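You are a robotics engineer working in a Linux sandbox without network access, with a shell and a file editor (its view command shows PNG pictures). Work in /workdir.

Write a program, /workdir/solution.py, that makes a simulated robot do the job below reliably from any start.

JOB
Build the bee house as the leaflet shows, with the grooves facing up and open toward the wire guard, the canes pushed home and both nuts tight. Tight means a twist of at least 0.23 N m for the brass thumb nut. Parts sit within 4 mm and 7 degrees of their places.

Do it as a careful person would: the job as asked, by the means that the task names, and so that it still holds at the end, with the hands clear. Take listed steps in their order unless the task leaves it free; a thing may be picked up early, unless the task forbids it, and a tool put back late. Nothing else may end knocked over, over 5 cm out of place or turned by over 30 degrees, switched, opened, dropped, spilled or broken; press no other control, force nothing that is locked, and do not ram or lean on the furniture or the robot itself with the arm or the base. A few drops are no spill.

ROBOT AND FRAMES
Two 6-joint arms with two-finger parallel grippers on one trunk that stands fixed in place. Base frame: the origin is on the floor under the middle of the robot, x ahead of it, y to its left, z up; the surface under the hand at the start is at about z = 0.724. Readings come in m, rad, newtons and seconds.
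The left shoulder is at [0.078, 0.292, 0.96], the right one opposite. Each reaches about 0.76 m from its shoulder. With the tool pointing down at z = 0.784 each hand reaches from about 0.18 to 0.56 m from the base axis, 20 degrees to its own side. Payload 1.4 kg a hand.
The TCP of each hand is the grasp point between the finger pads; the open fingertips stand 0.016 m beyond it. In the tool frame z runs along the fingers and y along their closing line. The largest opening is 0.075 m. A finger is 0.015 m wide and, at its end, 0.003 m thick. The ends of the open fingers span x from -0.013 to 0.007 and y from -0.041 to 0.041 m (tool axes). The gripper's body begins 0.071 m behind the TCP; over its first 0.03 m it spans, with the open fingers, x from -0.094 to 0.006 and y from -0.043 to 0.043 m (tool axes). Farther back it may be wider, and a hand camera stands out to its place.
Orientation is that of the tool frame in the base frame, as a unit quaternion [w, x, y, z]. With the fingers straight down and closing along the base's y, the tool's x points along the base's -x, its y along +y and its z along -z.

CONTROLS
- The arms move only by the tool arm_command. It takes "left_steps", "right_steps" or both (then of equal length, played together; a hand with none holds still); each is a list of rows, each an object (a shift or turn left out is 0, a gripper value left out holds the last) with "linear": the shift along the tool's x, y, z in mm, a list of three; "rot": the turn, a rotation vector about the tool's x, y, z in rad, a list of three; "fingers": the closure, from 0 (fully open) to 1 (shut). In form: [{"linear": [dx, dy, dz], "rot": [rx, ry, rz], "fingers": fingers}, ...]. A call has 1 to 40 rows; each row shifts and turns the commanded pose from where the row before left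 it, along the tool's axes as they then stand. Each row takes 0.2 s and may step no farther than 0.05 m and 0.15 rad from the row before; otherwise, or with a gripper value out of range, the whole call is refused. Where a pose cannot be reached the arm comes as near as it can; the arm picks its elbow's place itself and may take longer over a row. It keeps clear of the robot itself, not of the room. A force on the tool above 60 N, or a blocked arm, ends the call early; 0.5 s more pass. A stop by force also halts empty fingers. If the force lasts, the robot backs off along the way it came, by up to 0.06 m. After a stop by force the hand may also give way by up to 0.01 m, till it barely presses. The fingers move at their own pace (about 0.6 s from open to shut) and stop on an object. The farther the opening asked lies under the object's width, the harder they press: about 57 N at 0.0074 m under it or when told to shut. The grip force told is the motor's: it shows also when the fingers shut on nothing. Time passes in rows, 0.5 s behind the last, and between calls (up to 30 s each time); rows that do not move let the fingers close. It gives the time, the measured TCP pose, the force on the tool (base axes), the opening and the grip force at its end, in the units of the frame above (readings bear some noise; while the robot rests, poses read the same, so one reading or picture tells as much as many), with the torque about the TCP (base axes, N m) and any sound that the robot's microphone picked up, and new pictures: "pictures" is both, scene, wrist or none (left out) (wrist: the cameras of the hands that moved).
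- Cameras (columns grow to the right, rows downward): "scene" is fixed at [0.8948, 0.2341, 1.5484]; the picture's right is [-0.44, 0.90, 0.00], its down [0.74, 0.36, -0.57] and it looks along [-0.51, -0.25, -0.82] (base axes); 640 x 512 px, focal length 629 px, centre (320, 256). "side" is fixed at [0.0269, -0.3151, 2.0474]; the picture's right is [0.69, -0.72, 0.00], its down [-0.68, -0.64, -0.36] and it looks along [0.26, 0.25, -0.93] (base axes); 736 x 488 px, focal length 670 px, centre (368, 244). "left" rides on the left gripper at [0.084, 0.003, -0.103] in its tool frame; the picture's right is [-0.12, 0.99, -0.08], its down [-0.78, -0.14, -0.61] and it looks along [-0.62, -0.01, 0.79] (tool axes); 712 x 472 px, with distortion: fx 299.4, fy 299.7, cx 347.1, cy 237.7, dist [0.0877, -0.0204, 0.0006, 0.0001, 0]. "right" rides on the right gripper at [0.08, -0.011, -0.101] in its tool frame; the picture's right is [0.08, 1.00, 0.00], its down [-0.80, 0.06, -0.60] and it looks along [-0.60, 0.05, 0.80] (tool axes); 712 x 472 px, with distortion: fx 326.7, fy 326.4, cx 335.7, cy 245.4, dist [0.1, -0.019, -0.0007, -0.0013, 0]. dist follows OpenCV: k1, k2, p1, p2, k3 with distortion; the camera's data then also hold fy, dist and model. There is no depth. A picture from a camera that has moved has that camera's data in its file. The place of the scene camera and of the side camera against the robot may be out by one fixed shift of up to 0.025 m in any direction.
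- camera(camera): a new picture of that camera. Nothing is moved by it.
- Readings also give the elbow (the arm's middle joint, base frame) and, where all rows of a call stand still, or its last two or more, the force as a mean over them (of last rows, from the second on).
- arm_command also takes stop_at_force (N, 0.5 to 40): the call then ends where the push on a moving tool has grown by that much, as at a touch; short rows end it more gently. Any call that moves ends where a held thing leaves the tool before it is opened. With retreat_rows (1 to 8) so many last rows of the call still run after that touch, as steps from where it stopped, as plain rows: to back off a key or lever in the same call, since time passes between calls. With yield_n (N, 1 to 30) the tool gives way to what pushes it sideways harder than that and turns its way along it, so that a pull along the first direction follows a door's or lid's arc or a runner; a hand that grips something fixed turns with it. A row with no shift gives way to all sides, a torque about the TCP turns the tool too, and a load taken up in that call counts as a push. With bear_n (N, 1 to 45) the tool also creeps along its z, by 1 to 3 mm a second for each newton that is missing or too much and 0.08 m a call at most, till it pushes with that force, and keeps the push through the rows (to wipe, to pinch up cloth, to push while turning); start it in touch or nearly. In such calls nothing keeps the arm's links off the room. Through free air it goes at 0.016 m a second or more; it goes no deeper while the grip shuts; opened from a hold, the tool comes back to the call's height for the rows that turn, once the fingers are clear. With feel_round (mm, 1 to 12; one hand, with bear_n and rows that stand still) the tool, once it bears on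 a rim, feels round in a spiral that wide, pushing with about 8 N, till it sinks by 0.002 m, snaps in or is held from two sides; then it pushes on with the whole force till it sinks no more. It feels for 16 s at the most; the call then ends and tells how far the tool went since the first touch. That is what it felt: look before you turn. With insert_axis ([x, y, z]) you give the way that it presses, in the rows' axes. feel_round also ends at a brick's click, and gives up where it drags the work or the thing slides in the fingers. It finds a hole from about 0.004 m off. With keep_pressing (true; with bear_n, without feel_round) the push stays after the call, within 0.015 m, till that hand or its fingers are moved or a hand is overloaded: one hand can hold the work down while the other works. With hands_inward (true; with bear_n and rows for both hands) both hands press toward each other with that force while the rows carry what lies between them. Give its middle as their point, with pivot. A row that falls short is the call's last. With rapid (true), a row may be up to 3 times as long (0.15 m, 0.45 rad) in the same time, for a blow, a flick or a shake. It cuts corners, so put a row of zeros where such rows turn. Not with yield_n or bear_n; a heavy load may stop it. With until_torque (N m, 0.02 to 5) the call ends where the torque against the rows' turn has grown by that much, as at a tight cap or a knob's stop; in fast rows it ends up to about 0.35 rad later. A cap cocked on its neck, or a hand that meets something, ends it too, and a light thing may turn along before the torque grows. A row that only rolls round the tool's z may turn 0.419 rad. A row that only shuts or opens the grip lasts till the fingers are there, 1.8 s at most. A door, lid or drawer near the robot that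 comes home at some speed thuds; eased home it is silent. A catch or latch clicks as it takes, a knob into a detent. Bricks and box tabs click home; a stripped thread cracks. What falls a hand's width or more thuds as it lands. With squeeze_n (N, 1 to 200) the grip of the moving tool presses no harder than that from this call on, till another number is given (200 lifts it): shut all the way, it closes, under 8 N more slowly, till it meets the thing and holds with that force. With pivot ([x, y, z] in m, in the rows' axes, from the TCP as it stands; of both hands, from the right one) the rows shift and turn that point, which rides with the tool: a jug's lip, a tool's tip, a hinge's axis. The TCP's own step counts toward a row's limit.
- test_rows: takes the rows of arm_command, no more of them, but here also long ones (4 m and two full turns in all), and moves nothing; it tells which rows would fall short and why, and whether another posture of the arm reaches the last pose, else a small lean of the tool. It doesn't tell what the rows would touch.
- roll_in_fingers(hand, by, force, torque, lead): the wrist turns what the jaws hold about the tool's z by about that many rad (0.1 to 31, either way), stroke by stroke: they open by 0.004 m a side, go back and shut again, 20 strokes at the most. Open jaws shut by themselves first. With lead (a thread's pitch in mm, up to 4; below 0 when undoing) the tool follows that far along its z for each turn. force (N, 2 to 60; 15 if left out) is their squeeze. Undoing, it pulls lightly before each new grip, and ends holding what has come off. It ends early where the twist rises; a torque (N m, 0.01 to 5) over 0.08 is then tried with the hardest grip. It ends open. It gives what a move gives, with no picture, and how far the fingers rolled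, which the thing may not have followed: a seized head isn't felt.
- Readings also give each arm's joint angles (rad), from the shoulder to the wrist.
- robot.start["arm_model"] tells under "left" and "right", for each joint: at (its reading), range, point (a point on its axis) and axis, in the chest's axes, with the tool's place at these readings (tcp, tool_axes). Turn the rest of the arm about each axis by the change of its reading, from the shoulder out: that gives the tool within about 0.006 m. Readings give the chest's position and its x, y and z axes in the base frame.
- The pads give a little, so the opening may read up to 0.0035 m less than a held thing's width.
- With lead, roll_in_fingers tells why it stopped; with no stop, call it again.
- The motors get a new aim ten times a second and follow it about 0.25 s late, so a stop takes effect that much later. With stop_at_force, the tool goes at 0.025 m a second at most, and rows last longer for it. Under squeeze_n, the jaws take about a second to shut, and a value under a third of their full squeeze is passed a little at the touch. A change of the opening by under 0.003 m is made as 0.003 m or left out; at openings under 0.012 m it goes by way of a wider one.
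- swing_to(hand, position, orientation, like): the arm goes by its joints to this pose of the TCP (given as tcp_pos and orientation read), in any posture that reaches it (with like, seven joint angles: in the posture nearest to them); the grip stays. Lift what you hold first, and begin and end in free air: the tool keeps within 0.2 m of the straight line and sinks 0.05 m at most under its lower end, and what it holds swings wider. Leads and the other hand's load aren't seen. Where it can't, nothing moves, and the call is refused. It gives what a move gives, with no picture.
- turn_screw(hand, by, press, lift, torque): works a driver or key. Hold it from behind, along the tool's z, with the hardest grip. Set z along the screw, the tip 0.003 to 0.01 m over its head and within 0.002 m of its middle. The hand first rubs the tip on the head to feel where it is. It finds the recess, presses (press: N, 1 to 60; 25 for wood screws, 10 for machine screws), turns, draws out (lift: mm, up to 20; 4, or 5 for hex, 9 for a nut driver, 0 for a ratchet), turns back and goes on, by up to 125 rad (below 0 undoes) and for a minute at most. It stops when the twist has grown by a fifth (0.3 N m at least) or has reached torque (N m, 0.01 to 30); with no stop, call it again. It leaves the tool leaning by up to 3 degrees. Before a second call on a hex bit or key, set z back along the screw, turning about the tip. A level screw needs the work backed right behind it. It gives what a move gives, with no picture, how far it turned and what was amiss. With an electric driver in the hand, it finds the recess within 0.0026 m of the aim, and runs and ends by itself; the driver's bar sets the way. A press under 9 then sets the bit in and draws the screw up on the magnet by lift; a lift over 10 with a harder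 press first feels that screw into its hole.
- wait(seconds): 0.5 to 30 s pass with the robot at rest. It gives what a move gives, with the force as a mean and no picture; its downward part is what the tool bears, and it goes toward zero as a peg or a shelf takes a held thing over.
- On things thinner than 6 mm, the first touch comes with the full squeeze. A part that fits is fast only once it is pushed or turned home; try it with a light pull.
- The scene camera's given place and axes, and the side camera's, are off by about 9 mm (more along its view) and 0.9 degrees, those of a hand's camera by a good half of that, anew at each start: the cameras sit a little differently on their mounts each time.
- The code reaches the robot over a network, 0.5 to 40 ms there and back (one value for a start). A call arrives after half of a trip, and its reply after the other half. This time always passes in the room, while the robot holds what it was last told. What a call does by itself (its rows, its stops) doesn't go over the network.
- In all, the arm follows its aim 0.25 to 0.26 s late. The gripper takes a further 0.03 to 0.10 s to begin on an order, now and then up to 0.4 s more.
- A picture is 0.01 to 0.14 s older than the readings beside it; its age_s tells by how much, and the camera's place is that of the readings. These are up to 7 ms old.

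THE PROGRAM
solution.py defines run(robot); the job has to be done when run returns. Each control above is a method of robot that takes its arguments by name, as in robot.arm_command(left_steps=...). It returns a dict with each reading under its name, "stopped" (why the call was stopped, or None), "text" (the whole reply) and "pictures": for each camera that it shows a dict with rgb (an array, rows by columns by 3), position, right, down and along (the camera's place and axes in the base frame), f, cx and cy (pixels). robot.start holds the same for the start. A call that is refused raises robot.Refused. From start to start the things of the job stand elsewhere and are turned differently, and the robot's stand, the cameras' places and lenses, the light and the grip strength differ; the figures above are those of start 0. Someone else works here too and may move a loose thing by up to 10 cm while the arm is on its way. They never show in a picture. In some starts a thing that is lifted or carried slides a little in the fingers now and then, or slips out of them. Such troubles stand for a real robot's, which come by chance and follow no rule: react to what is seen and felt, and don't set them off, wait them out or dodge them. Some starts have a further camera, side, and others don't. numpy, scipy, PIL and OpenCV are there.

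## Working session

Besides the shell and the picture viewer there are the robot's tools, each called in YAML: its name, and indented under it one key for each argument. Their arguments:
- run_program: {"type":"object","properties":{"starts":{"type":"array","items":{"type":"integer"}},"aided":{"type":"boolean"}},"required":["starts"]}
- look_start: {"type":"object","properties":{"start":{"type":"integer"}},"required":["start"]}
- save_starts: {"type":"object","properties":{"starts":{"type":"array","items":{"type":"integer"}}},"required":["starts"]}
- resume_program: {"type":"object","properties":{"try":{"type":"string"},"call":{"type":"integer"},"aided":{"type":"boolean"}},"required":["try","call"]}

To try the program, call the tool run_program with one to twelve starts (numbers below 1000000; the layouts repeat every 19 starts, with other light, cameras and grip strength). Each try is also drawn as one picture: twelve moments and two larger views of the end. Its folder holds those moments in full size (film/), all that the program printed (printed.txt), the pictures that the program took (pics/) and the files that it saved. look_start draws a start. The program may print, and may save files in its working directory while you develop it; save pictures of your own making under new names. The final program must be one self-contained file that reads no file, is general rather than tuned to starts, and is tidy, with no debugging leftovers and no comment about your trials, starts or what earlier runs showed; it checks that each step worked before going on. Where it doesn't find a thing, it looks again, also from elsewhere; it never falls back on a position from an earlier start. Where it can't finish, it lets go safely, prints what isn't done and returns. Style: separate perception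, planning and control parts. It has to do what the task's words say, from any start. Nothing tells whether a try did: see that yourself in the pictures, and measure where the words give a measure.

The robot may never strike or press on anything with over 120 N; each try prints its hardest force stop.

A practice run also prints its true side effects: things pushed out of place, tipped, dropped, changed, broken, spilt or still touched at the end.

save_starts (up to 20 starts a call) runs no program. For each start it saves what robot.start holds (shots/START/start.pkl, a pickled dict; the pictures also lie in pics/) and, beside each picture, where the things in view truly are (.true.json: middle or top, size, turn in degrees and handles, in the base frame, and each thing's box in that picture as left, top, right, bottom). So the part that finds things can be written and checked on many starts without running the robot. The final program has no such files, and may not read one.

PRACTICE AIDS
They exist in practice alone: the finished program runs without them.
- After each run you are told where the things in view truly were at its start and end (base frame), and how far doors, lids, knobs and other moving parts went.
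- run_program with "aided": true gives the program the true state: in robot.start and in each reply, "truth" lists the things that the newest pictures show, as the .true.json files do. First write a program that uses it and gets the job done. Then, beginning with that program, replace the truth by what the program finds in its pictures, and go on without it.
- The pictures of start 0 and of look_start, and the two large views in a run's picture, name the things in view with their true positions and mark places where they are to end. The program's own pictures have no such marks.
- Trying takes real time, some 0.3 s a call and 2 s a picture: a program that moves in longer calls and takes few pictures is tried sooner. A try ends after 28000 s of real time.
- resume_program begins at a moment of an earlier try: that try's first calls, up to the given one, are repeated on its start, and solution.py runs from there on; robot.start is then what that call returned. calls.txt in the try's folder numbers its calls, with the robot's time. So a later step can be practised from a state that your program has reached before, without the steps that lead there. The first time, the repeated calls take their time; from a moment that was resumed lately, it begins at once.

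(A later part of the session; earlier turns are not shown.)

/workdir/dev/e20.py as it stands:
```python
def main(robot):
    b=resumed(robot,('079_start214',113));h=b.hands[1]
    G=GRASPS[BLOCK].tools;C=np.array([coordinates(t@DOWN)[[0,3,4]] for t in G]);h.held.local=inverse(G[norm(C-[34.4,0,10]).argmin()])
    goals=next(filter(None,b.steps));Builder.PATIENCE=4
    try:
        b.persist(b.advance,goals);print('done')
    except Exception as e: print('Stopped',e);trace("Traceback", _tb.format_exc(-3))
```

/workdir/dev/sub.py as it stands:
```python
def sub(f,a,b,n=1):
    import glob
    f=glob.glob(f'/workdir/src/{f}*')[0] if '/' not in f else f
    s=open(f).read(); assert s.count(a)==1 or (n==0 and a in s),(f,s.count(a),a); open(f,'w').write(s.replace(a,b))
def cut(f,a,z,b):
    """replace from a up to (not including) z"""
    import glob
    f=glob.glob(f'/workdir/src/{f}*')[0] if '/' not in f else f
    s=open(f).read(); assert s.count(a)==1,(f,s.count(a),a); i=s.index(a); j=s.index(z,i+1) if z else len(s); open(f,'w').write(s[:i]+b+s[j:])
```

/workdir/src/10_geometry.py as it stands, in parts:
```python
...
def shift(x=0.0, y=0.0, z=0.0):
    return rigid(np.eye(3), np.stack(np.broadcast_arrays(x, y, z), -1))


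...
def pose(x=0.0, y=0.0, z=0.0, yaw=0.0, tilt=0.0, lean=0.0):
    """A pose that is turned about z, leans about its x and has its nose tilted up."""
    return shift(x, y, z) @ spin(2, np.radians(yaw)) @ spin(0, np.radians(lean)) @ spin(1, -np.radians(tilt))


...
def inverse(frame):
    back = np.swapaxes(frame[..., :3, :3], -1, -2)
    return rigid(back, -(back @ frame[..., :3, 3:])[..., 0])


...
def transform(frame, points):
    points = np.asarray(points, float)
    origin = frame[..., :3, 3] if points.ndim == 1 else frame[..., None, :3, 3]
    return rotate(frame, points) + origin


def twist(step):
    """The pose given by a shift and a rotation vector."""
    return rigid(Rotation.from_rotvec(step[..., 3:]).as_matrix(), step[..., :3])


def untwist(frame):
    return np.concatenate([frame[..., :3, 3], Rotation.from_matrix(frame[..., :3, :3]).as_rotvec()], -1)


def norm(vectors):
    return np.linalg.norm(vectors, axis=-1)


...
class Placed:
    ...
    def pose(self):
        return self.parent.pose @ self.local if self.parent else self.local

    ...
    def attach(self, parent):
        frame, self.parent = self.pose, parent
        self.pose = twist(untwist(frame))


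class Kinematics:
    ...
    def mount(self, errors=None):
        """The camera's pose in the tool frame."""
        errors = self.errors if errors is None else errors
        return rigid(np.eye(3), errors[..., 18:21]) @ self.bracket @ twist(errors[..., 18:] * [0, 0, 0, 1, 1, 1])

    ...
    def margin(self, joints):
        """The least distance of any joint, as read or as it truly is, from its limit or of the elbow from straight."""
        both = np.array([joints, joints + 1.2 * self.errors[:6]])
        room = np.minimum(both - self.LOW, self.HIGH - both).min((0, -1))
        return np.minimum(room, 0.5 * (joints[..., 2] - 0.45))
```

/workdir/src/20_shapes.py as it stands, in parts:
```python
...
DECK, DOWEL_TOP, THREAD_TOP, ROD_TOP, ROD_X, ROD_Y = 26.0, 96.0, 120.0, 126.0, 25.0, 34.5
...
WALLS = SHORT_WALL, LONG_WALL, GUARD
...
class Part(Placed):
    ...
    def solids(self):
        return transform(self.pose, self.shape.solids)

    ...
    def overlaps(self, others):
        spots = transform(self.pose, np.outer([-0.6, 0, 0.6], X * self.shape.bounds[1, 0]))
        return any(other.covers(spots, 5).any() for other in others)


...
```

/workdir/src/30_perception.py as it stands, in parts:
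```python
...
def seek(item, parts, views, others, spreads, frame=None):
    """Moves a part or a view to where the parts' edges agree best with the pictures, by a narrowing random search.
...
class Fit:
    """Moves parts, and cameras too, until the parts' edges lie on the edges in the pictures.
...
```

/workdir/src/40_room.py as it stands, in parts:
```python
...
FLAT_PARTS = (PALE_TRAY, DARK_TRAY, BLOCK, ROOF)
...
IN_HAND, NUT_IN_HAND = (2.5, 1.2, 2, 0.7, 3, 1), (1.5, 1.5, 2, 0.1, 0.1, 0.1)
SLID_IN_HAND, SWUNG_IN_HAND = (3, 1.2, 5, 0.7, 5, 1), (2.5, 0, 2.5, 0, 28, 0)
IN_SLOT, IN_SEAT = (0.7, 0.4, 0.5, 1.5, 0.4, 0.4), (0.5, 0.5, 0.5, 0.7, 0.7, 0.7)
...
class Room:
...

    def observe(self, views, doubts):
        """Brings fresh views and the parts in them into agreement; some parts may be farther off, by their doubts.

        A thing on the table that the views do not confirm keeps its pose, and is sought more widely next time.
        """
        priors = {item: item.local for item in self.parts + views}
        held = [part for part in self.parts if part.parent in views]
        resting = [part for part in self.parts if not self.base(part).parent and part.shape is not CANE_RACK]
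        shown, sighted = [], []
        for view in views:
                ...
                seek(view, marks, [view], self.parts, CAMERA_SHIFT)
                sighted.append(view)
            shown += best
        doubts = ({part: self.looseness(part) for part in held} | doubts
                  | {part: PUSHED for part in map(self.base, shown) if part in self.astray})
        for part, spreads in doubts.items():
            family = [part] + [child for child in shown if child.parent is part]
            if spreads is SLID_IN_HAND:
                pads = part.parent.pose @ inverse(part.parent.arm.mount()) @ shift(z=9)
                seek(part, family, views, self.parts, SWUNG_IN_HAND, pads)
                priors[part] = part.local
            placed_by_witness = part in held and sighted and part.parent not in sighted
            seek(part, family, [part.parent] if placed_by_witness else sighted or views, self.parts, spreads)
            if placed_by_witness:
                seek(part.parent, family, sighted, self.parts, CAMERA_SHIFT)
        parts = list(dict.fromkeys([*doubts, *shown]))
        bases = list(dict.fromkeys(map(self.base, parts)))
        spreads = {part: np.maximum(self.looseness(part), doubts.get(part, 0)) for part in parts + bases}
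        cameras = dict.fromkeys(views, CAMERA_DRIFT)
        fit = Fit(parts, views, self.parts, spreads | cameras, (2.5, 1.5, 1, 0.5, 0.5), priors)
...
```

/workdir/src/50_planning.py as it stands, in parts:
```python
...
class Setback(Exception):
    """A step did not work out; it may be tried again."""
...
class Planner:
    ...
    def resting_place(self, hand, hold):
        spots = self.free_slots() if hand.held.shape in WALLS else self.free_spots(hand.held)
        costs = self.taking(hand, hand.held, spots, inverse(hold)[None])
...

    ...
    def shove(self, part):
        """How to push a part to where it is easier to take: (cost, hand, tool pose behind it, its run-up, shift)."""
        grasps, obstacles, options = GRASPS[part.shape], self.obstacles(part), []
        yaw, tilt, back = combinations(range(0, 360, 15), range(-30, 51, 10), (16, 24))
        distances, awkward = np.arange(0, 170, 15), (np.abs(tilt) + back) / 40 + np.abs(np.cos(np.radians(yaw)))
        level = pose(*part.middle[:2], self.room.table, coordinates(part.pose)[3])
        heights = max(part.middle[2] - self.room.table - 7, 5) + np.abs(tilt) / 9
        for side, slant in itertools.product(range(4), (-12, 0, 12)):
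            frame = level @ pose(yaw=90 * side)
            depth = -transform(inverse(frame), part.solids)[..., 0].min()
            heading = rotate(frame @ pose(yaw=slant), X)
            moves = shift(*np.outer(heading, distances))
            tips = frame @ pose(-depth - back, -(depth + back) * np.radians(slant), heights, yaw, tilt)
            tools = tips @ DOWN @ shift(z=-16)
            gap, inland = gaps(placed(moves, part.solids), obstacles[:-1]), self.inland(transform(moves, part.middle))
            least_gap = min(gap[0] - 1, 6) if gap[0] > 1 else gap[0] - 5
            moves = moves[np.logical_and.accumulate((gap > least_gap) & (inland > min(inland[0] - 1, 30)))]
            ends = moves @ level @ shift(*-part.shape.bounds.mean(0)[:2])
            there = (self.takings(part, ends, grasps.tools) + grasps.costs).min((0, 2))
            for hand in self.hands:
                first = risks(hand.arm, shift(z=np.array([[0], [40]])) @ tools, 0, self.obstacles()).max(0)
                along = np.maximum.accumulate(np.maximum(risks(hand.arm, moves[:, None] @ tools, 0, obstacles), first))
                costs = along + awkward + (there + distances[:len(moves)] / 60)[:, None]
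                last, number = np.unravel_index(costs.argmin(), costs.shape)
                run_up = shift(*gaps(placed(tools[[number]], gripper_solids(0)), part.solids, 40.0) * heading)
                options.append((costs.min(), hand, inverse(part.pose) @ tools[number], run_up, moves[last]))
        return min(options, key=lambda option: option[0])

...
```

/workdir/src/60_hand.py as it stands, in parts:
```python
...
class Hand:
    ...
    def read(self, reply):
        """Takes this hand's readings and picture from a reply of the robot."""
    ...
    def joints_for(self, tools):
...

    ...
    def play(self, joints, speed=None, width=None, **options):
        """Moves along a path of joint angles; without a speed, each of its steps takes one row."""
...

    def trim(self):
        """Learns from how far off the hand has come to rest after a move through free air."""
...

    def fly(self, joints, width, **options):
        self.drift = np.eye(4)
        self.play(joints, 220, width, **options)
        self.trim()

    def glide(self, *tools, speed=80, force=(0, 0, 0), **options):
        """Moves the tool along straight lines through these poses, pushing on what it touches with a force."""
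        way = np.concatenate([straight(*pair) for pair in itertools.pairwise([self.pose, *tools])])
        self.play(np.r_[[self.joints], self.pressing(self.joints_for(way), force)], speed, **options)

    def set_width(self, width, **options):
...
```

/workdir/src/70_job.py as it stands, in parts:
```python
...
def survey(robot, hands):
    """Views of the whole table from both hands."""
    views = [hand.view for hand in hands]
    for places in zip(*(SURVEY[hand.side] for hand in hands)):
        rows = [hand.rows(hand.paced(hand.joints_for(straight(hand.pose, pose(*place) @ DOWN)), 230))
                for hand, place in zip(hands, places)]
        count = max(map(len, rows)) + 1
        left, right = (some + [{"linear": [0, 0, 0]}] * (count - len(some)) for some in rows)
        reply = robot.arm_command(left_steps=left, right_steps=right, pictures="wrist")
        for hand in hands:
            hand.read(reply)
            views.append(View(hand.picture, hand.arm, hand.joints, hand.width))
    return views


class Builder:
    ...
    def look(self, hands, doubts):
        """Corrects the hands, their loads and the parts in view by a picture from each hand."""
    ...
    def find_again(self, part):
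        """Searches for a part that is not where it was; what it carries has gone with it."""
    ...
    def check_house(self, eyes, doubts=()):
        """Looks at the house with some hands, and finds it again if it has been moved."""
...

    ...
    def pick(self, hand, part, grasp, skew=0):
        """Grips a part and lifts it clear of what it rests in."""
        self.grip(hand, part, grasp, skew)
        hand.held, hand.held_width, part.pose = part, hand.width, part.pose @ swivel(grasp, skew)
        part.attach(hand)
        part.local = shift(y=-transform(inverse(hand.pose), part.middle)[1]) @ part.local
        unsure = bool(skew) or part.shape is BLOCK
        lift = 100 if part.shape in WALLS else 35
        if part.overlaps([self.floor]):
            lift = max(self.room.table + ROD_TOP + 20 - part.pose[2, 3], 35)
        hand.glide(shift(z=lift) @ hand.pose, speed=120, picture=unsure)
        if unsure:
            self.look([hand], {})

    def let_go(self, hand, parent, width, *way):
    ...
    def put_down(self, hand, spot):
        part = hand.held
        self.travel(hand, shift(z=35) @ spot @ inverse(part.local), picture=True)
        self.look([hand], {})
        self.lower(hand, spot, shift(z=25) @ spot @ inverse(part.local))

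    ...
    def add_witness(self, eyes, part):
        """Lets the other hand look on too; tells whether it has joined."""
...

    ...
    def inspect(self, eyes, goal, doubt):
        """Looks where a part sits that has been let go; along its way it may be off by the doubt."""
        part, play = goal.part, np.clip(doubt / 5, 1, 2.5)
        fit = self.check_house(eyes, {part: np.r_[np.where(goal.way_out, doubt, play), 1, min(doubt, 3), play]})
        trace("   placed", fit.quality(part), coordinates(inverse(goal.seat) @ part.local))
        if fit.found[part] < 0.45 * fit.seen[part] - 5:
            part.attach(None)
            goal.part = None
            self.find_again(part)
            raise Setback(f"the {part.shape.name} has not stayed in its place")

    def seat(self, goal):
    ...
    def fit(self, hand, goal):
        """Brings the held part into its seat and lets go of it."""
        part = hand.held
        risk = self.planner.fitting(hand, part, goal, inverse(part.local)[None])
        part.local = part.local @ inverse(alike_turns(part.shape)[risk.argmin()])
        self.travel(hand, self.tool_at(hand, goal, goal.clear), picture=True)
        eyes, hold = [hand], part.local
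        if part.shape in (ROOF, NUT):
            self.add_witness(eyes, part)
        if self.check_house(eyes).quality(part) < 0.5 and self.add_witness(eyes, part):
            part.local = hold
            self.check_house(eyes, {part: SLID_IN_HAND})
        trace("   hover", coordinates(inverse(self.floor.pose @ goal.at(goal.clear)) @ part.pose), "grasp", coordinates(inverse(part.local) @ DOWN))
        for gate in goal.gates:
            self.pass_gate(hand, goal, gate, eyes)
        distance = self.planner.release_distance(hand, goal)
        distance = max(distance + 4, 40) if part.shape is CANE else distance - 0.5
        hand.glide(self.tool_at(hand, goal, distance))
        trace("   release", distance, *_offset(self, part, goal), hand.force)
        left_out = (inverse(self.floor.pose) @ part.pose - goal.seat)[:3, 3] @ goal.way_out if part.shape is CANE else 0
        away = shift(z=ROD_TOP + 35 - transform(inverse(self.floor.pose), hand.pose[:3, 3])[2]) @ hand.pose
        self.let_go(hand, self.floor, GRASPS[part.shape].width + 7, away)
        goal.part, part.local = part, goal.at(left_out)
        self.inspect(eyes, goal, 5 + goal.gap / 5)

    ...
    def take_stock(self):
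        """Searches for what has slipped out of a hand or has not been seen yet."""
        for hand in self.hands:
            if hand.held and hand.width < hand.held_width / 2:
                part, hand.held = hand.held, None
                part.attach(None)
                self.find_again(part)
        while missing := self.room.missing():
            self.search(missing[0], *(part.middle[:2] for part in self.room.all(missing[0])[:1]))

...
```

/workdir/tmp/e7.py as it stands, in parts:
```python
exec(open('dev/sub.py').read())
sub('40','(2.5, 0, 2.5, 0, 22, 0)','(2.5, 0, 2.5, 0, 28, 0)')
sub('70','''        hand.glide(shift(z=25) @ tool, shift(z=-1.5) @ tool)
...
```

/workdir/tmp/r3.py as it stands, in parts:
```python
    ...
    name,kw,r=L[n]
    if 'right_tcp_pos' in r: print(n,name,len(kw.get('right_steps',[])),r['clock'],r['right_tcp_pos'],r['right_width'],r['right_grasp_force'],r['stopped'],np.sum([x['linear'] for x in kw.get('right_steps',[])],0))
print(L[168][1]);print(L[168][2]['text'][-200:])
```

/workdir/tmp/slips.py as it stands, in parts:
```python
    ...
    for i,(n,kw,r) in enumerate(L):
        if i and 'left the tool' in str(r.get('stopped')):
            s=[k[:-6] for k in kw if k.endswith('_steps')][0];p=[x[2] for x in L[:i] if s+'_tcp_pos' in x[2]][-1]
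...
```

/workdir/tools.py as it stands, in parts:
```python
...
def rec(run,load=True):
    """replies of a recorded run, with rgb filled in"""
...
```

```bash
cd /workdir && grep -n "def overlaps" -A8 src/20_shapes.py; cat > tmp/e8.py <<'E'
exec(open('dev/sub.py').read())
sub('40','(2.5, 0, 2.5, 0, 28, 0)','(2.5, 0, 2.5, 0, 22, 0)')
sub('40','''                pads = part.parent.pose @ inverse(part.parent.arm.mount()) @ shift(z=9)
                seek(part, family, views, self.parts, SWUNG_IN_HAND, pads)
                priors[part] = part.local
''','''                priors[part] = part.local = self.swung(part, views)
''')
sub('40','''    def observe(self, views, doubts):
''','''    def swung(self, part, views):
        """Where a held part has swung to about the finger pads; a wide swing counts only if it is clearly seen."""
        pads, hold, holds = inverse(part.parent.arm.mount()) @ shift(z=9), part.local, []
        for swing in (0, 40, -40, 80, -80, 120, -120):
            part.local = pads @ pose(tilt=swing) @ inverse(pads) @ hold
            seek(part, [part], views, self.parts, SWUNG_IN_HAND, part.parent.pose @ pads)
            holds.append(part.local)
            fit = Fit([part], views, self.parts, {part: IN_HAND})
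            if fit.found[part] > (0.6 * fit.seen[part] + 8 if swing else 0.5 * fit.seen[part]):
                return holds[-1]
        return holds[0]

    def observe(self, views, doubts):
''')
sub('60','''        self.play(joints, 220, width, **options)
        self.trim()
''','''        self.play(joints, 220, width, **options)
        miss = norm((self.reading - self.wanted)[:3, 3])
        if miss < 10 or norm(self.force) < 3:
            self.trim()
        elif miss > 20:
            self.glide(self.pose)
            raise Setback(f"the {self.side} hand was held up")
''')
sub('70','''        lift = 100 if part.shape in WALLS else 35
        if part.overlaps([self.floor]):
            lift = max(self.room.table + ROD_TOP + 20 - part.pose[2, 3], 35)
        hand.glide(shift(z=lift) @ hand.pose, speed=120, picture=unsure)
        if unsure:
            self.look([hand], {})
''','''        self.lift(hand, 100 if part.shape in WALLS else 35, picture=unsure)
        if unsure:
            self.look([hand], {})

    def lift(self, hand, height, picture=False):
        """Raises the held part by a height, and out of the house until it is clear of the rods."""
        if hand.held.overlaps([self.floor]):
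            height = max(self.room.table + ROD_TOP + 18 - hand.held.solids[..., 2].min(), height)
        hand.glide(shift(z=height) @ hand.pose, speed=120, picture=picture)

    def check_hold(self, hand):
        """Looks whether a part still sits in the fingers as it did, and else finds how it has slid."""
        part, hold = hand.held, hand.held.local
        if self.look([hand], {}).quality(part) < 0.5:
            part.local = hold
            self.look([hand], {part: SLID_IN_HAND})
''')
sub('70','''        part = hand.held
        pads = shift(*transform(inverse(part.local), 9 * Z))
''','''        self.lift(hand, 10)
        part = hand.held
        pads = shift(*transform(inverse(part.local), 9 * Z))
''')
sub('70','''        if self.check_house(eyes).quality(part) < 0.5 and self.add_witness(eyes, part):
            part.local = hold
            self.check_house(eyes, {part: SLID_IN_HAND})
''','''        if (quality := self.check_house(eyes).quality(part)) < 0.5 and self.add_witness(eyes, part):
            part.local = hold
            quality = self.check_house(eyes, {part: SLID_IN_HAND}).quality(part)
        if quality < 0.35:
            part.local = hold
            self.put_down(hand, self.planner.resting_place(hand, hold))
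            raise Setback(f"the {part.shape.name} was not to be seen in the fingers")
''')
sub('70','''                part.attach(None)
                self.find_again(part)
        while missing''','''                part.attach(None)
                self.find_again(part)
            elif hand.held and hand.held.shape in FLAT_PARTS:
                self.check_hold(hand)
        while missing''')
sub('70','"""Searches for what has slipped out of a hand or has not been seen yet."""','"""Finds what has slid in a hand, has slipped out of it or has not been seen yet."""')
E
python3 tmp/e8.py && ./mk e20; cat >> dev/e20.py <<'E'
E
python3 - <<'E'
import re
s=open('/workdir/dev/e20.py').read()
s=s.replace("    goals=","    miss=untwist(inverse(h.wanted)@h.reading);h.aim=h.aim@inverse(twist(miss))\n    goals=")
open('/workdir/dev/e20.py','w').write(s)
E
./mk e20
```

```text
300:    def overlaps(self, others):
301-        spots = transform(self.pose, np.outer([-0.6, 0, 0.6], X * self.shape.bounds[1, 0]))
302-        return any(other.covers(spots, 5).any() for other in others)
303-
304-
305-def solids_of(things, *left_out):
306-    return np.concatenate([NO_SOLIDS] + [thing.solids for thing in things if thing not in left_out])
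307-
308-
2625 solution.py
2626 solution.py
```

resume_program:
  try: "079_start214"
  call: 113

```text
start 214: the program ran to its end; ended at 343 s after 10 calls; force stops 0; side effects: bee block is still touched; picture: runs/081_start214/film.png
truly, at the start (base frame, m): bee house floor middle [0.431, -0.012, 0.778], turned 13.0 degrees; pale nest tray middle [0.282, -0.048, 0.723], turned 114.0 degrees; pale nest tray middle [0.241, -0.338, 0.723], turned 0.0 degrees; pale nest tray middle [0.225, 0.132, 0.723], turned -87.0 degrees; dark nest tray middle [0.229, 0.346, 0.723], turned -41.0 degrees; dark nest tray middle [0.261, -0.166, 0.723], turned 89.0 degrees; dark nest tray middle [0.384, -0.275, 0.723], turned -83.0 degrees; cane block middle [0.265, 0.062, 0.727], turned -95.0 degrees; cane block middle [0.228, 0.206, 0.727], turned -71.0 degrees; bamboo cane middle [0.414, 0.436, 0.727], turned -86.0 degrees; bamboo cane middle [0.416, 0.406, 0.727], turned -86.0 degrees; bamboo cane middle [0.425, 0.372, 0.727], turned -86.0 degrees; bamboo cane middle [0.421, 0.34, 0.727], turned -86.0 degrees; short wall middle [0.449, -0.112, 0.766], turned 4.0 degrees; long wall middle [0.451, -0.14, 0.766], turned 4.0 degrees; short wall middle [0.453, -0.168, 0.766], turned 4.0 degrees
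truly, at the end (base frame, m): bee house floor middle [0.431, -0.012, 0.778], turned 13.0 degrees; pale nest tray middle [0.396, -0.016, 0.765], turned 13.0 degrees; pale nest tray middle [0.396, -0.017, 0.749], turned 13.0 degrees; pale nest tray middle [0.397, -0.017, 0.781], turned 13.0 degrees; dark nest tray middle [0.463, -0.001, 0.781], turned 13.0 degrees; dark nest tray middle [0.463, 0.0, 0.749], turned 13.0 degrees; dark nest tray middle [0.463, -0.001, 0.765], turned 13.0 degrees; cane block middle [0.365, 0.0, 0.904], turned 11.0 degrees; cane block middle [0.228, 0.206, 0.727], turned -71.0 degrees; bamboo cane middle [0.414, 0.436, 0.727], turned -86.0 degrees; bamboo cane middle [0.416, 0.406, 0.727], turned -86.0 degrees; bamboo cane middle [0.425, 0.372, 0.727], turned -86.0 degrees; bamboo cane middle [0.421, 0.34, 0.727], turned -86.0 degrees; short wall middle [0.449, -0.112, 0.766], turned 4.0 degrees; long wall middle [0.451, -0.14, 0.766], turned 4.0 degrees; short wall middle [0.453, -0.168, 0.766], turned 4.0 degrees
Stopped the right hand was held up
real 42 in calls 28 calls 11
```

```bash
cd /workdir && ./tr 081_start214 | grep -v "worth" | cut -c1-160 | head -24; cat > tmp/t.py <<'E'
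exec(open("/workdir/dev/lib.py").read())
import re
L=tools.rec(sys.argv[1],False)
for n in range(1,len(L)): 
    r=L[n][2]
    if 'right_tcp_pos' in r: print(n,len(L[n][1].get('right_steps',[])),r['right_tcp_pos'],r['right_joint angles'],r['right_force'],[l for l in r['text'].split('\n') if not re.match(r'(left_|right_|clock|chest|right joints)',l)])
E
./py tmp/t.py 081_start214 | cut -c1-330; sed -n '/^class Router/,/^class Planner/p' src/50_planning.py; grep -n "def margin" -A6 src/10_geometry.py
```

```text
0 resumed 079_start214 113
1     look r [-1.7 0.73 0.59] *cack:0.19/116 daay:0.90/160 roof:0.86/214 flor:0.84/57 paay:0.54/39
2     look r [-1.7 0.63 0.26] *cack:0.86/140 daay:0.89/160 roof:0.86/219 flor:0.85/85 paay:0.73/72
2 SETBACK the cane block is turned otherwise than planned
3     look r [-1.6 0.55 0.21] *cack:0.88/140 daay:0.89/160 roof:0.87/219 flor:0.84/86 paay:0.73/71
3    destination inf True
4 SETBACK the right hand was held up
5     look r [0.26 0.70 0.41] *cack:0.88/141 roof:0.89/235 daay:0.83/113 flor:0.83/97 paay:0.78/60
5    destination inf True
6 SETBACK the right hand was held up
7     look r [0.02 0.57 0.05] *cack:0.87/140 roof:0.89/239 daay:0.83/115 flor:0.83/97 paay:0.80/61
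7    destination inf True
8 SETBACK the right hand was held up
9     look r [-0.01 0.44 0.20] *cack:0.89/140 roof:0.89/234 daay:0.85/121 flor:0.83/96 paay:0.77/62
9    destination inf True
10 SETBACK the right hand was held up
10 Traceback Traceback (most recent call last):
  File "solution.py", line 2625, in main
    b.persist(b.advance,goals);print('done')
    ~~~~~~~~~^^^^^^^^^^^^^^^^^
  File "solution.py", line 2513, in persist
    raise Setback(setback) from None
<run_path>.Setback: the right hand was held up

4 7 [0.3683, 0.007, 0.9475] [0.766, 0.805, 0.0, 0.812, 1.525, 1.306, -1.038] [-5.1, -4.2, -2.6] ['right hand out of reach, approached as far as the arm can: row 5 (row 5: joint 4 at its end (1 is at the shoulder); short by 0.007 m and 0.0 rad)']
6 3 [0.3681, 0.0064, 0.9492] [0.766, 0.803, 0.0, 0.806, 1.532, 1.306, -1.038] [0.2, -0.8, -0.1] ['right hand out of reach, approached as far as the arm can: row 2 (row 2: joint 4 at its end (1 is at the shoulder); short by 0.007 m and 0.0 rad)']
8 3 [0.3682, 0.0049, 0.9491] [0.761, 0.801, 0.0, 0.812, 1.532, 1.299, -1.037] [0.7, 1.2, 0.1] ['right hand out of reach, approached as far as the arm can: row 2 (row 2: joint 4 at its end (1 is at the shoulder); short by 0.006 m and 0.0 rad)']
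10 3 [0.3671, 0.0037, 0.954] [0.761, 0.789, 0.0, 0.813, 1.538, 1.299, -1.038] [1.6, 0.8, -0.2] ['right hand out of reach, approached as far as the arm can: row 2 (row 2: joint 4 at its end (1 is at the shoulder); short by 0.007 m and 0.0 rad)']
class Router:
    """Finds free ways, as joint angles, for one hand with its load."""

    LEVERS = np.array([2, 2, 2, 1, 1, 0.7])

    def __init__(self, planner, hand, width):
        self.planner, self.hand, self.arm, self.width = planner, hand, hand.arm, width
        self.obstacles = planner.obstacles(hand.held)

    def room_along(self, joints):
        solids = arm_solids(self.arm, joints, self.arm.tool(joints), self.width, self.hand.load)
        gap = np.min([gaps(solids, self.obstacles), self.planner.berth(self.hand, solids),
                      body_gaps(self.arm, joints, self.width)], 0)
        margin = self.arm.margin(joints)
        return np.where(margin < min(margin[0], 0) - 0.015, -99, gap)

    def length(self, joints):
        return np.abs(np.diff(joints, axis=0) * self.LEVERS).max(1).sum()

    def straight_exits(self, end, point, wanted):
        """Ways from a tool pose upward and toward a point."""
        inward = unit((point - end[:3, 3]) * [1, 1, 0])
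        for rise, back in itertools.product((0, 35, 70, 115, 170), (0, 50, 120)):
            for corner in (min(rise, 35) * Z, min(back, 50) * inward, rise * Z + min(back, 20) * inward):
                middle, last = shift(*corner) @ end, shift(*back * inward + rise * Z) @ end
                joints = self.arm.joints(np.concatenate([straight(end, middle), straight(middle, last, 20)]))
                gap = self.room_along(joints)
                if gap[-1] > wanted + 2 and gap.min() >= min(gap[0] - 1.5, wanted):
                    yield joints
                    break

    def winding_exits(self, end, aim):
        """Ways from a tool pose that wind between the obstacles toward a posture."""
        joints = self.arm.joints(end)[None]
        while len(joints) < 60 and self.length([joints[-1], aim]) > 0.4:
            headings = unit(self.planner.chance.normal(size=(60, 6)))
            steps = joints[-1] + np.r_[np.zeros((1, 6)), 0.07 * headings / self.LEVERS]
            gap = self.room_along(steps)
            best = np.argmin(norm((aim - steps) * self.LEVERS) + 2 * np.exp(-gap / 3) + (gap < min(gap[0], 3)))
            joints = np.r_[joints, [steps[best]]]
            if len(joints) % 7 == 0 and gap[best] > 5:
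                yield joints

    def joined(self, firsts, lasts, wanted):
        """The shortest free way out along one exit, across, and in along another."""
        ways = []
        for first, last in itertools.product(firsts, lasts):
            between = np.linspace(first[-1], last[-1], int(self.length([first[-1], last[-1]]) / 0.07) + 2)
            ways.append((between, np.concatenate([first, between, last[::-1]])))
        for between, way in sorted(ways, key=lambda pair: self.length(pair[1])):
            gap = self.room_along(between)
            if gap.min() >= min(2 * wanted - 1, gap[0] - 0.5, gap[-1] - 0.5) > 0:
                return way
        return None

    def way(self, *ends):
        """A way from one tool pose to another, if need be through some pose in the open; None if there is none."""
        front = self.arm.base + (240, 60 * self.arm.sign, 0)
        for wanted in (8, 4):
            if (way := self.joined(*(self.straight_exits(end, front, wanted) for end in ends), wanted)) is not None:
                return way
        for x, y, z, yaw in self.planner.chance.uniform((200, 50, 880, -80), (400, 330, 1030, 80), (8, 4)):
            via = pose(x, -self.arm.sign * y, z, yaw) @ DOWN
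            aim = self.arm.joints(via)
            out, back = (self.joined([*self.straight_exits(end, via[:3, 3], 3), *self.winding_exits(end, aim)],
                                     [aim[None]], 3) for end in ends)
            if out is not None and back is not None:
                return np.r_[out, back[::-1]]
        return None


class Planner:
217:    def margin(self, joints):
218-        """The least distance of any joint, as read or as it truly is, from its limit or of the elbow from straight."""
219-        both = np.array([joints, joints + 1.2 * self.errors[:6]])
220-        room = np.minimum(both - self.LOW, self.HIGH - both).min((0, -1))
221-        return np.minimum(room, 0.5 * (joints[..., 2] - 0.45))
```

```bash
cd /workdir && cat > tmp/e9.py <<'E'
exec(open('dev/sub.py').read())
sub('70','''        """Raises the held part by a height, and out of the house until it is clear of the rods."""
''','''        """Raises the held part by a height, or out of the house, as far as the joints allow."""
''')
sub('70','''        hand.glide(shift(z=height) @ hand.pose, speed=120, picture=picture)
''','''        tools = shift(z=np.linspace(0, height, 12)) @ hand.pose
        margins = hand.arm.margin(hand.joints_for(tools))
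        hand.glide(tools[margins > min(margins[0], 0) - 0.02][-1], speed=120, picture=picture)
''')
E
python3 tmp/e9.py && ./mk e20
```

```text
2628 solution.py
```

resume_program:
  try: "079_start214"
  call: 113

```text
start 214: the program ran to its end; ended at 368 s after 21 calls; force stops 0; side effects: none; picture: runs/082_start214/film.png
truly, at the start (base frame, m): bee house floor middle [0.431, -0.012, 0.778], turned 13.0 degrees; pale nest tray middle [0.282, -0.048, 0.723], turned 114.0 degrees; pale nest tray middle [0.241, -0.338, 0.723], turned 0.0 degrees; pale nest tray middle [0.225, 0.132, 0.723], turned -87.0 degrees; dark nest tray middle [0.229, 0.346, 0.723], turned -41.0 degrees; dark nest tray middle [0.261, -0.166, 0.723], turned 89.0 degrees; dark nest tray middle [0.384, -0.275, 0.723], turned -83.0 degrees; cane block middle [0.265, 0.062, 0.727], turned -95.0 degrees; cane block middle [0.228, 0.206, 0.727], turned -71.0 degrees; bamboo cane middle [0.414, 0.436, 0.727], turned -86.0 degrees; bamboo cane middle [0.416, 0.406, 0.727], turned -86.0 degrees; bamboo cane middle [0.425, 0.372, 0.727], turned -86.0 degrees; bamboo cane middle [0.421, 0.34, 0.727], turned -86.0 degrees; short wall middle [0.449, -0.112, 0.766], turned 4.0 degrees; long wall middle [0.451, -0.14, 0.766], turned 4.0 degrees; short wall middle [0.453, -0.168, 0.766], turned 4.0 degrees
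truly, at the end (base frame, m): bee house floor middle [0.431, -0.012, 0.778], turned 13.0 degrees; pale nest tray middle [0.396, -0.016, 0.765], turned 13.0 degrees; pale nest tray middle [0.396, -0.017, 0.749], turned 13.0 degrees; pale nest tray middle [0.397, -0.017, 0.781], turned 13.0 degrees; dark nest tray middle [0.463, -0.001, 0.781], turned 13.0 degrees; dark nest tray middle [0.463, 0.0, 0.749], turned 13.0 degrees; dark nest tray middle [0.463, -0.001, 0.765], turned 13.0 degrees; cane block middle [0.464, 0.0, 0.801], turned 13.0 degrees; cane block middle [0.228, 0.206, 0.727], turned -71.0 degrees; bamboo cane middle [0.414, 0.436, 0.727], turned -86.0 degrees; bamboo cane middle [0.416, 0.406, 0.727], turned -86.0 degrees; bamboo cane middle [0.425, 0.372, 0.727], turned -86.0 degrees; bamboo cane middle [0.421, 0.34, 0.727], turned -86.0 degrees; short wall middle [0.449, -0.112, 0.766], turned 4.0 degrees; long wall middle [0.451, -0.14, 0.766], turned 4.0 degrees; short wall middle [0.453, -0.168, 0.766], turned 4.0 degrees
done
real 65 in calls 59 calls 22
```

```bash
cd /workdir && ./tr 082_start214 | grep -v "worth" | cut -c1-130 | head -34; grep -n "placed .* -1[0-9]\.[0-9] " runs/0[67]*/trace.txt | head -5 | cut -c1-160; sed -n 20,60p src/50_planning.py
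```

```text
0 resumed 079_start214 113
1     look r [-1.7 0.73 0.58] *cack:0.20/117 daay:0.90/160 roof:0.86/214 flor:0.84/57 paay:0.54/39
2     look r [-1.7 0.68 0.29] *cack:0.47/139 daay:0.89/160 roof:0.85/225 flor:0.84/78 paay:0.71/65
2 SETBACK the cane block is turned otherwise than planned
3     look r [-1.6 0.57 0.23] *cack:0.85/141 daay:0.90/160 roof:0.87/219 flor:0.85/84 paay:0.73/71
3    destination inf True
5     trim r [-0.24 0.55 -0.11] [-0.01 -0.40 0.17]
8     look r [-1.4 -0.71 0.41] *cack:0.94/102 loll:0.84/145 flor:0.84/159 paay:0.90/129 shll:0.70/58
8 PLAN cane block left 0.72 [285.8 -138.9 53.6] [3.1 180.0 20.0]
9     trim r [0.62 0.58 0.08] [0.48 -0.57 0.17]
10     trim l [0.56 0.08 1.2] [0.07 0.01 -0.30]
10     look l [0.71 -0.02 -0.33] *cack:0.92/149 wack:0.70/52 loll:0.41/21 lend:0.87/40 wird:0.53/17
11    at grip [-0.89 -2.2 0.11]
12    width 44.20
13     look l [-0.46 0.16 -0.27] *cack:0.86/132 wack:0.72/51 lend:0.87/38 loll:0.31/11
13    destination 1.05 True
14     trim l [1.4 1.2 -1.8] [-0.38 0.12 0.01]
14     look l [-0.40 -0.09 -0.72] *cack:0.88/132 *flor:0.84/117 paay:0.88/211 daay:0.85/131 loll:0.84/43
14    hover [0.59 -2.3 -2.6 -0.16 0.03 -0.19] grasp [2.7 -0.30 22.7 -179.9 19.9 -0.24]
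15     trim l [-1.5 -0.11 -2.3] [0.49 0.08 0.11]
16    fed 0 0.34 [-1.1 1.1 0.00] [-0.90 0.70 -0.40]
17     trim l [0.30 0.17 1.3] [-0.01 -0.04 -0.38]
18    fed 0 1.64 [-0.40 0.26 0.00] [0.30 -0.70 0.30]
19    release -0.50 -0.36 [-0.44 0.06 0.00] [0.90 -0.20 0.80]
21     look l [-0.26 0.72 -0.29] *flor:0.87/142 *cack:0.89/139 paay:0.88/210 loll:0.88/98 shll:0.82/73
21    placed 0.89 [0.58 -0.25 0.41 0.15 0.06 -0.06]
runs/079_start212/trace.txt:231:148    placed 0.40 [-0.14 -0.04 -19.0 0.77 5.6 -0.10]

    Along that way lie the gates, where the part has to find a hole or a rod, the distance from
    which it is clear of the house, and the slack within which it may be let go. Far out, the way
    may bow to the front or back.
    """

    shape: Shape
    seat: np.ndarray
    way_out: np.ndarray
    gates: tuple
    clear: float
    slack: float
    bow: float = 0.0
    part: Part = None

    def at(self, distance):
        aside = shift(self.bow * (distance / self.clear) ** 3)
        return aside @ shift(*np.multiply.outer(self.way_out, distance)) @ self.seat

    @property
    def gap(self):
        """How far the worse end of the part is out of its seat."""
        return (transform(self.part.local - self.seat, self.shape.bounds * X) @ self.way_out).max()

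    def adopt(self, parts, floor):
        """Takes one of some loose parts as its own if that has passed the gates."""
        for part, turn in itertools.product(parts, alike_turns(self.shape)):
            local = inverse(floor.pose) @ part.pose @ turn
            miss = transform(local - self.seat, self.shape.bounds * X)
            along = miss @ self.way_out
            across = norm(miss - np.outer(along, self.way_out))
            if across.mean() < 8 and -4 < along.max() < self.gates[-1] - 2 and not part.face:
                self.part, part.parent, part.local = part, floor, local
                return


def leaflet_steps():
    """The steps of the leaflet; the goals within one step may be reached in any order."""
    def layer(shape, y, level):
        height = DECK + 16 * level
        return Goal(shape, pose(0, y, height), Z, (ROD_TOP - height, DOWEL_TOP - height), ROD_TOP - height + 16, 18)
```

```bash
cd /workdir && ./tr 079_start212 | grep -v "worth\|trim" | awk '$1>=132 && $1<=156' | cut -c1-150; cat > tmp/t2.py <<'E'
exec(open("/workdir/dev/lib.py").read())
import re
for d in sorted(glob.glob('runs/07[5-9]_start*')):
  L=tools.rec(os.path.basename(d),False)
  for n,(name,kw,r) in enumerate(L):
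    if r.get('stopped') and 'left the tool' in r['text']:
        s='left' if 'left_steps' in kw else 'right';print(d[5:],n,repr(r['stopped']),r[s+'_width'],r[s+'_grasp_force'],[x[2][s+'_width'] for x in L[n+1:n+6] if s+'_width' in x[2]][:2])
E
./py tmp/t2.py
```

```text
132     look r [-0.50 0.49 0.57] *cack:0.88/141 roof:0.84/124 flor:0.49/18 cack:0.79/37 nuut:0.61/28
133    at grip [0.28 0.35 0.69]
134    width 44.20
135     look r [-1.2 0.42 1.1] *cack:0.86/112 cane:0.70/39 roof:0.82/124 cack:0.84/54 flor:0.53/18
137 SETBACK the right hand was held up
138     look r [1.2 -0.42 0.73] *cack:0.16/95 *flor:0.88/143 daay:0.89/253 paay:0.86/177 wird:0.82/110
140     look r [0.41 -0.10 0.82] l [0.77 -0.44 -0.07] *cack:0.24/183 *flor:0.86/491 daay:0.88/464 paay:0.86/347 wird:0.84/165
140    hover [-0.61 1.9 -2.6 -0.32 -4.2 -0.17] grasp [-4.4 -2.3 26.9 0.58 44.8 0.83]
142    fed 0 0.70 [0.59 0.67 0.00] [-0.50 -0.70 0.70]
144    fed 0 0.47 [0.08 0.92 0.00] [0.50 -0.50 1.3]
145    release -0.50 0.03 [0.59 0.16 0.00] [-0.70 -0.20 0.50]
148     look r [-0.53 1.6 0.95] l [0.94 -0.48 -0.13] *flor:0.78/484 *cack:0.40/163 paay:0.85/362 wird:0.86/206 shll:0.81/141
148    placed 0.40 [-0.14 -0.04 -19.0 0.77 5.6 -0.10]
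149     look r [-1.5 2.1 -0.17] flor:0.91/379 daay:0.94/291 paay:0.88/202 wird:0.77/110 shll:0.80/59
150     look r [0.59 0.38 0.01] flor:0.89/395 daay:0.90/294 wird:0.68/203 paay:0.84/186 roof:0.85/275
151     look r [0.30 1.4 -0.07] flor:0.86/316 daay:0.89/264 wird:0.66/175 paay:0.83/164 shll:0.79/98
151 detect cane block 0 []
152     look r [-1.1 1.5 -0.57] flor:0.91/354 daay:0.93/292 wird:0.69/112 paay:0.88/160 loll:0.85/76
152 detect cane block 0 []
153     look l [1.0 -0.67 -0.58] flor:0.85/299 roof:0.90/252 daay:0.86/238 paay:0.84/180 wird:0.86/100
153 detect cane block 0 []
154     look r [0.84 1.2 0.08] daay:0.94/296 flor:0.88/201 paay:0.85/182 wird:0.82/92 roof:0.85/157
154 detect cane block 0 []
155     look r [0.25 -0.06 0.01] flor:0.91/157 daay:0.87/69 paay:0.86/79 roof:0.84/122 cack:0.85/99
155    candidate 0.82 235.63 57.50 [264.5 -86.7 728.5 100.2 0.34 0.47]
155    candidate 0.83 235.65 57.83 [264.5 -86.7 728.6 100.2 0.31 0.36]
155    candidate 0.83 235.63 58.42 [264.5 -86.7 728.6 100.2 0.35 0.39]
155    candidate 0.83 235.62 58.66 [264.5 -86.7 728.6 -79.8 -0.33 -0.38]
155    candidate 0.83 235.62 58.81 [264.5 -86.7 728.6 -79.8 -0.33 -0.41]
155    candidate 0.80 235.91 59.00 [264.6 -86.7 728.7 -79.8 -0.35 -0.31]
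155 detect fallen cane block 59.00 [264.6 -86.7 728.7 -79.8 -0.35 -0.31] 729.12
155 SETBACK the cane block has not stayed in its place
155 PLAN cane block right 0.99 [264.6 -86.7 100.2] [-21.1 -0.00 20.0]
156     look r [-0.77 -0.23 0.25] *cack:0.88/140 flor:0.84/197 roof:0.72/129 paay:0.73/65 wack:0.65/11
075_start182 156 'stopped in row 5 (right hand): the held thing left the tool; the commanded pose is now the measured one' 0.0 39.1 [0.075, 0.075]
075_start182 217 'stopped in row 10 (right hand): the held thing left the tool; the commanded pose is now the measured one' 0.0 39.0 [0.075, 0.075]
075_start183 298 'stopped in row 5 (left hand): the held thing left the tool; the commanded pose is now the measured one' 0.0 38.9 [0.0749, 0.0749]
075_start184 208 'stopped in row 7 (right hand): the held thing left the tool; the commanded pose is now the measured one' 0.0 40.9 [0.0745, 0.0745]
077_start194 272 'stopped in row 5 (right hand): the held thing left the tool; the commanded pose is now the measured one' 0.0 39.9 [0.0, 0.0]
078_start201 122 'stopped in row 5 (left hand): the held thing left the tool; the commanded pose is now the measured one' 0.0072 0.3 [0.0, 0.075]
079_start208 17 'stopped in row 5 (right hand): the held thing left the tool; the commanded pose is now the measured one' 0.0 0.0 [0.0, 0.0747]
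079_start209 88 'stopped in row 5 (right hand): the held thing left the tool; the commanded pose is now the measured one' 0.0 28.8 [0.075, 0.075]
079_start209 144 'stopped in row 6 (right hand): the held thing left the tool; the commanded pose is now the measured one' 0.0 43.8 [0.0745, 0.0745]
079_start209 172 'stopped in row 5 (right hand): the held thing left the tool; the commanded pose is now the measured one' 0.0 42.1 [0.0745, 0.0745]
079_start211 37 'stopped in row 5 (right hand): the held thing left the tool; the commanded pose is now the measured one' 0.0 24.4 [0.0749, 0.0749]
079_start212 137 'stopped in row 9 (right hand): the held thing left the tool; the commanded pose is now the measured one' 0.0342 0.1 [0.0, 0.0]
```

```bash
cd /workdir && cat > tmp/e10.py <<'E'
exec(open('dev/sub.py').read())
sub('70','''        for hand in self.hands:
            if hand.held and hand.width < hand.held_width / 2:
''','''        for hand in [hand for hand in self.hands if hand.held]:
            hand.set_width(0)
            if hand.width < hand.held_width / 2:
''')
sub('70','''            elif hand.held and hand.held.shape in FLAT_PARTS:''','''            elif hand.held.shape in FLAT_PARTS:''')
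sub('70','''        if fit.found[part] < 0.45 * fit.seen[part] - 5:''','''        if fit.found[part] < 0.45 * fit.seen[part] - 5 or goal.gap < -7:''')
E
python3 tmp/e10.py; ./tr 079_start208 | grep -A14 "PLAN cane l" | grep "placed\|PLAN" | cut -c1-100;  ./tr 079_start208 | grep -B1 "PLAN cane\|clearing" | grep placed | tail -4; ./tr 079_start205 | grep -v "worth\|trim" | awk '$1>=88 && $1<=96' | cut -c1-150; sed -n '/    def berth/,/^    def [a-z_]*(/p' src/50_planning.py; grep -n "homes" src/50_planning.py
```

```text
135 PLAN cane left 2.14 [485.1 397.8 3.6] [-45.1 -0.00 20.0]
150 PLAN cane left 2.29 [486.9 367.0 3.2] [-45.1 -0.00 20.0]
178 PLAN cane left 2.53 [489.3 333.0 3.3] [-45.1 -0.00 20.0]
192 PLAN cane left 5.52 [501.0 281.6 3.4] [-13.1 -0.00 20.0]
150    placed 0.47 [0.83 0.21 0.18 -0.41 -0.06 -0.00]
178    placed 0.38 [1.4 -0.21 -0.09 0.20 0.99 -0.00]
192    placed 0.41 [0.32 -0.06 0.05 -0.06 -1.2 -0.00]
205    placed 0.57 [0.55 0.13 -0.08 -0.17 -0.37 -0.00]
88     look r [-0.12 1.4 -0.49] *flor:0.86/283 *paay:0.85/216 daay:0.86/286 roof:0.85/333 wack:0.75/43
88    placed 0.85 [-0.81 0.52 0.29 0.08 -0.16 0.18]
88 PLAN dark tray left inf [195.0 -498.1 -38.0] [-31.5 -0.00 -30.0]
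88 slide pick inf 1.82 right 21 [193.5 -497.7 748.2 -17.0 9.9 -0.09]
89     look r [0.24 1.7 -0.68] *daay:0.89/358 wird:0.67/110 lend:0.89/51 loll:0.70/78 shll:0.85/58
90    at grip [0.26 0.95 1.3]
91    width 44.20
92     look r [0.30 1.0 -0.85] *daay:0.89/329 wird:0.53/141 shll:0.67/81 shll:0.77/48 wack:0.64/48
92 SETBACK no free way for the right hand
94     look r [-0.30 1.1 -0.48] *daay:0.87/330 *flor:0.91/254 paay:0.89/193 daay:0.88/155 roof:0.87/316
94    hover [1.2 0.20 -0.79 -0.20 0.20 0.26] grasp [-3.5 -0.29 19.0 -1.4 10.0 -0.02]
96    fed 0 -0.17 [-0.35 0.76 0.00] [-1.4 0.30 0.00]
    def berth(self, hand, solids):
        """How much farther than the robot demands some solids of a hand are from the other arm."""
        return gaps(solids, self.other(hand).solids, self.ARM_BERTH + 45) - self.ARM_BERTH

    def viewpoints(self, hand, point, parts, height):
305:        self.homes = {hand: self.home(hand) for hand in hands}
```

```bash
cd /workdir && ./mk && python3 tmp/lint.py | head -6 | cut -c1-150; ./dry 5 13; ./mk full
```

```text
2522 solution.py
nodoc floor_shape 12
nodoc layer_shape 13
nodoc nut_shape 10
lines>120 0 max 120
['# Geometry: poses and the kinematics of the arms', '# The errors, six of each: joint offsets, joint sag per N m, twist of the shoulder, twist of the
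5 OK 345 66s PTr DTrx2 PTl DTl(10) DTl PTl(10) PTl CBr CBl(9) CBl clear9 stroke @405,-10,0 Clx4 stroke @376,-10,-2 SWrx3 WGr LWr Rl(7) Rl Nlx2 nl30 nr30 nl30
13 OK 312 51s PTr DTl PTl DTl PTr DTr(6) CBl CBl(8) CBr stroke @421,-27,0 Clx4 stroke @353,-22,0 SWrx3 WGr LWr Rl Nlx2 nl30 nr30 nl30
2622 solution.py
```

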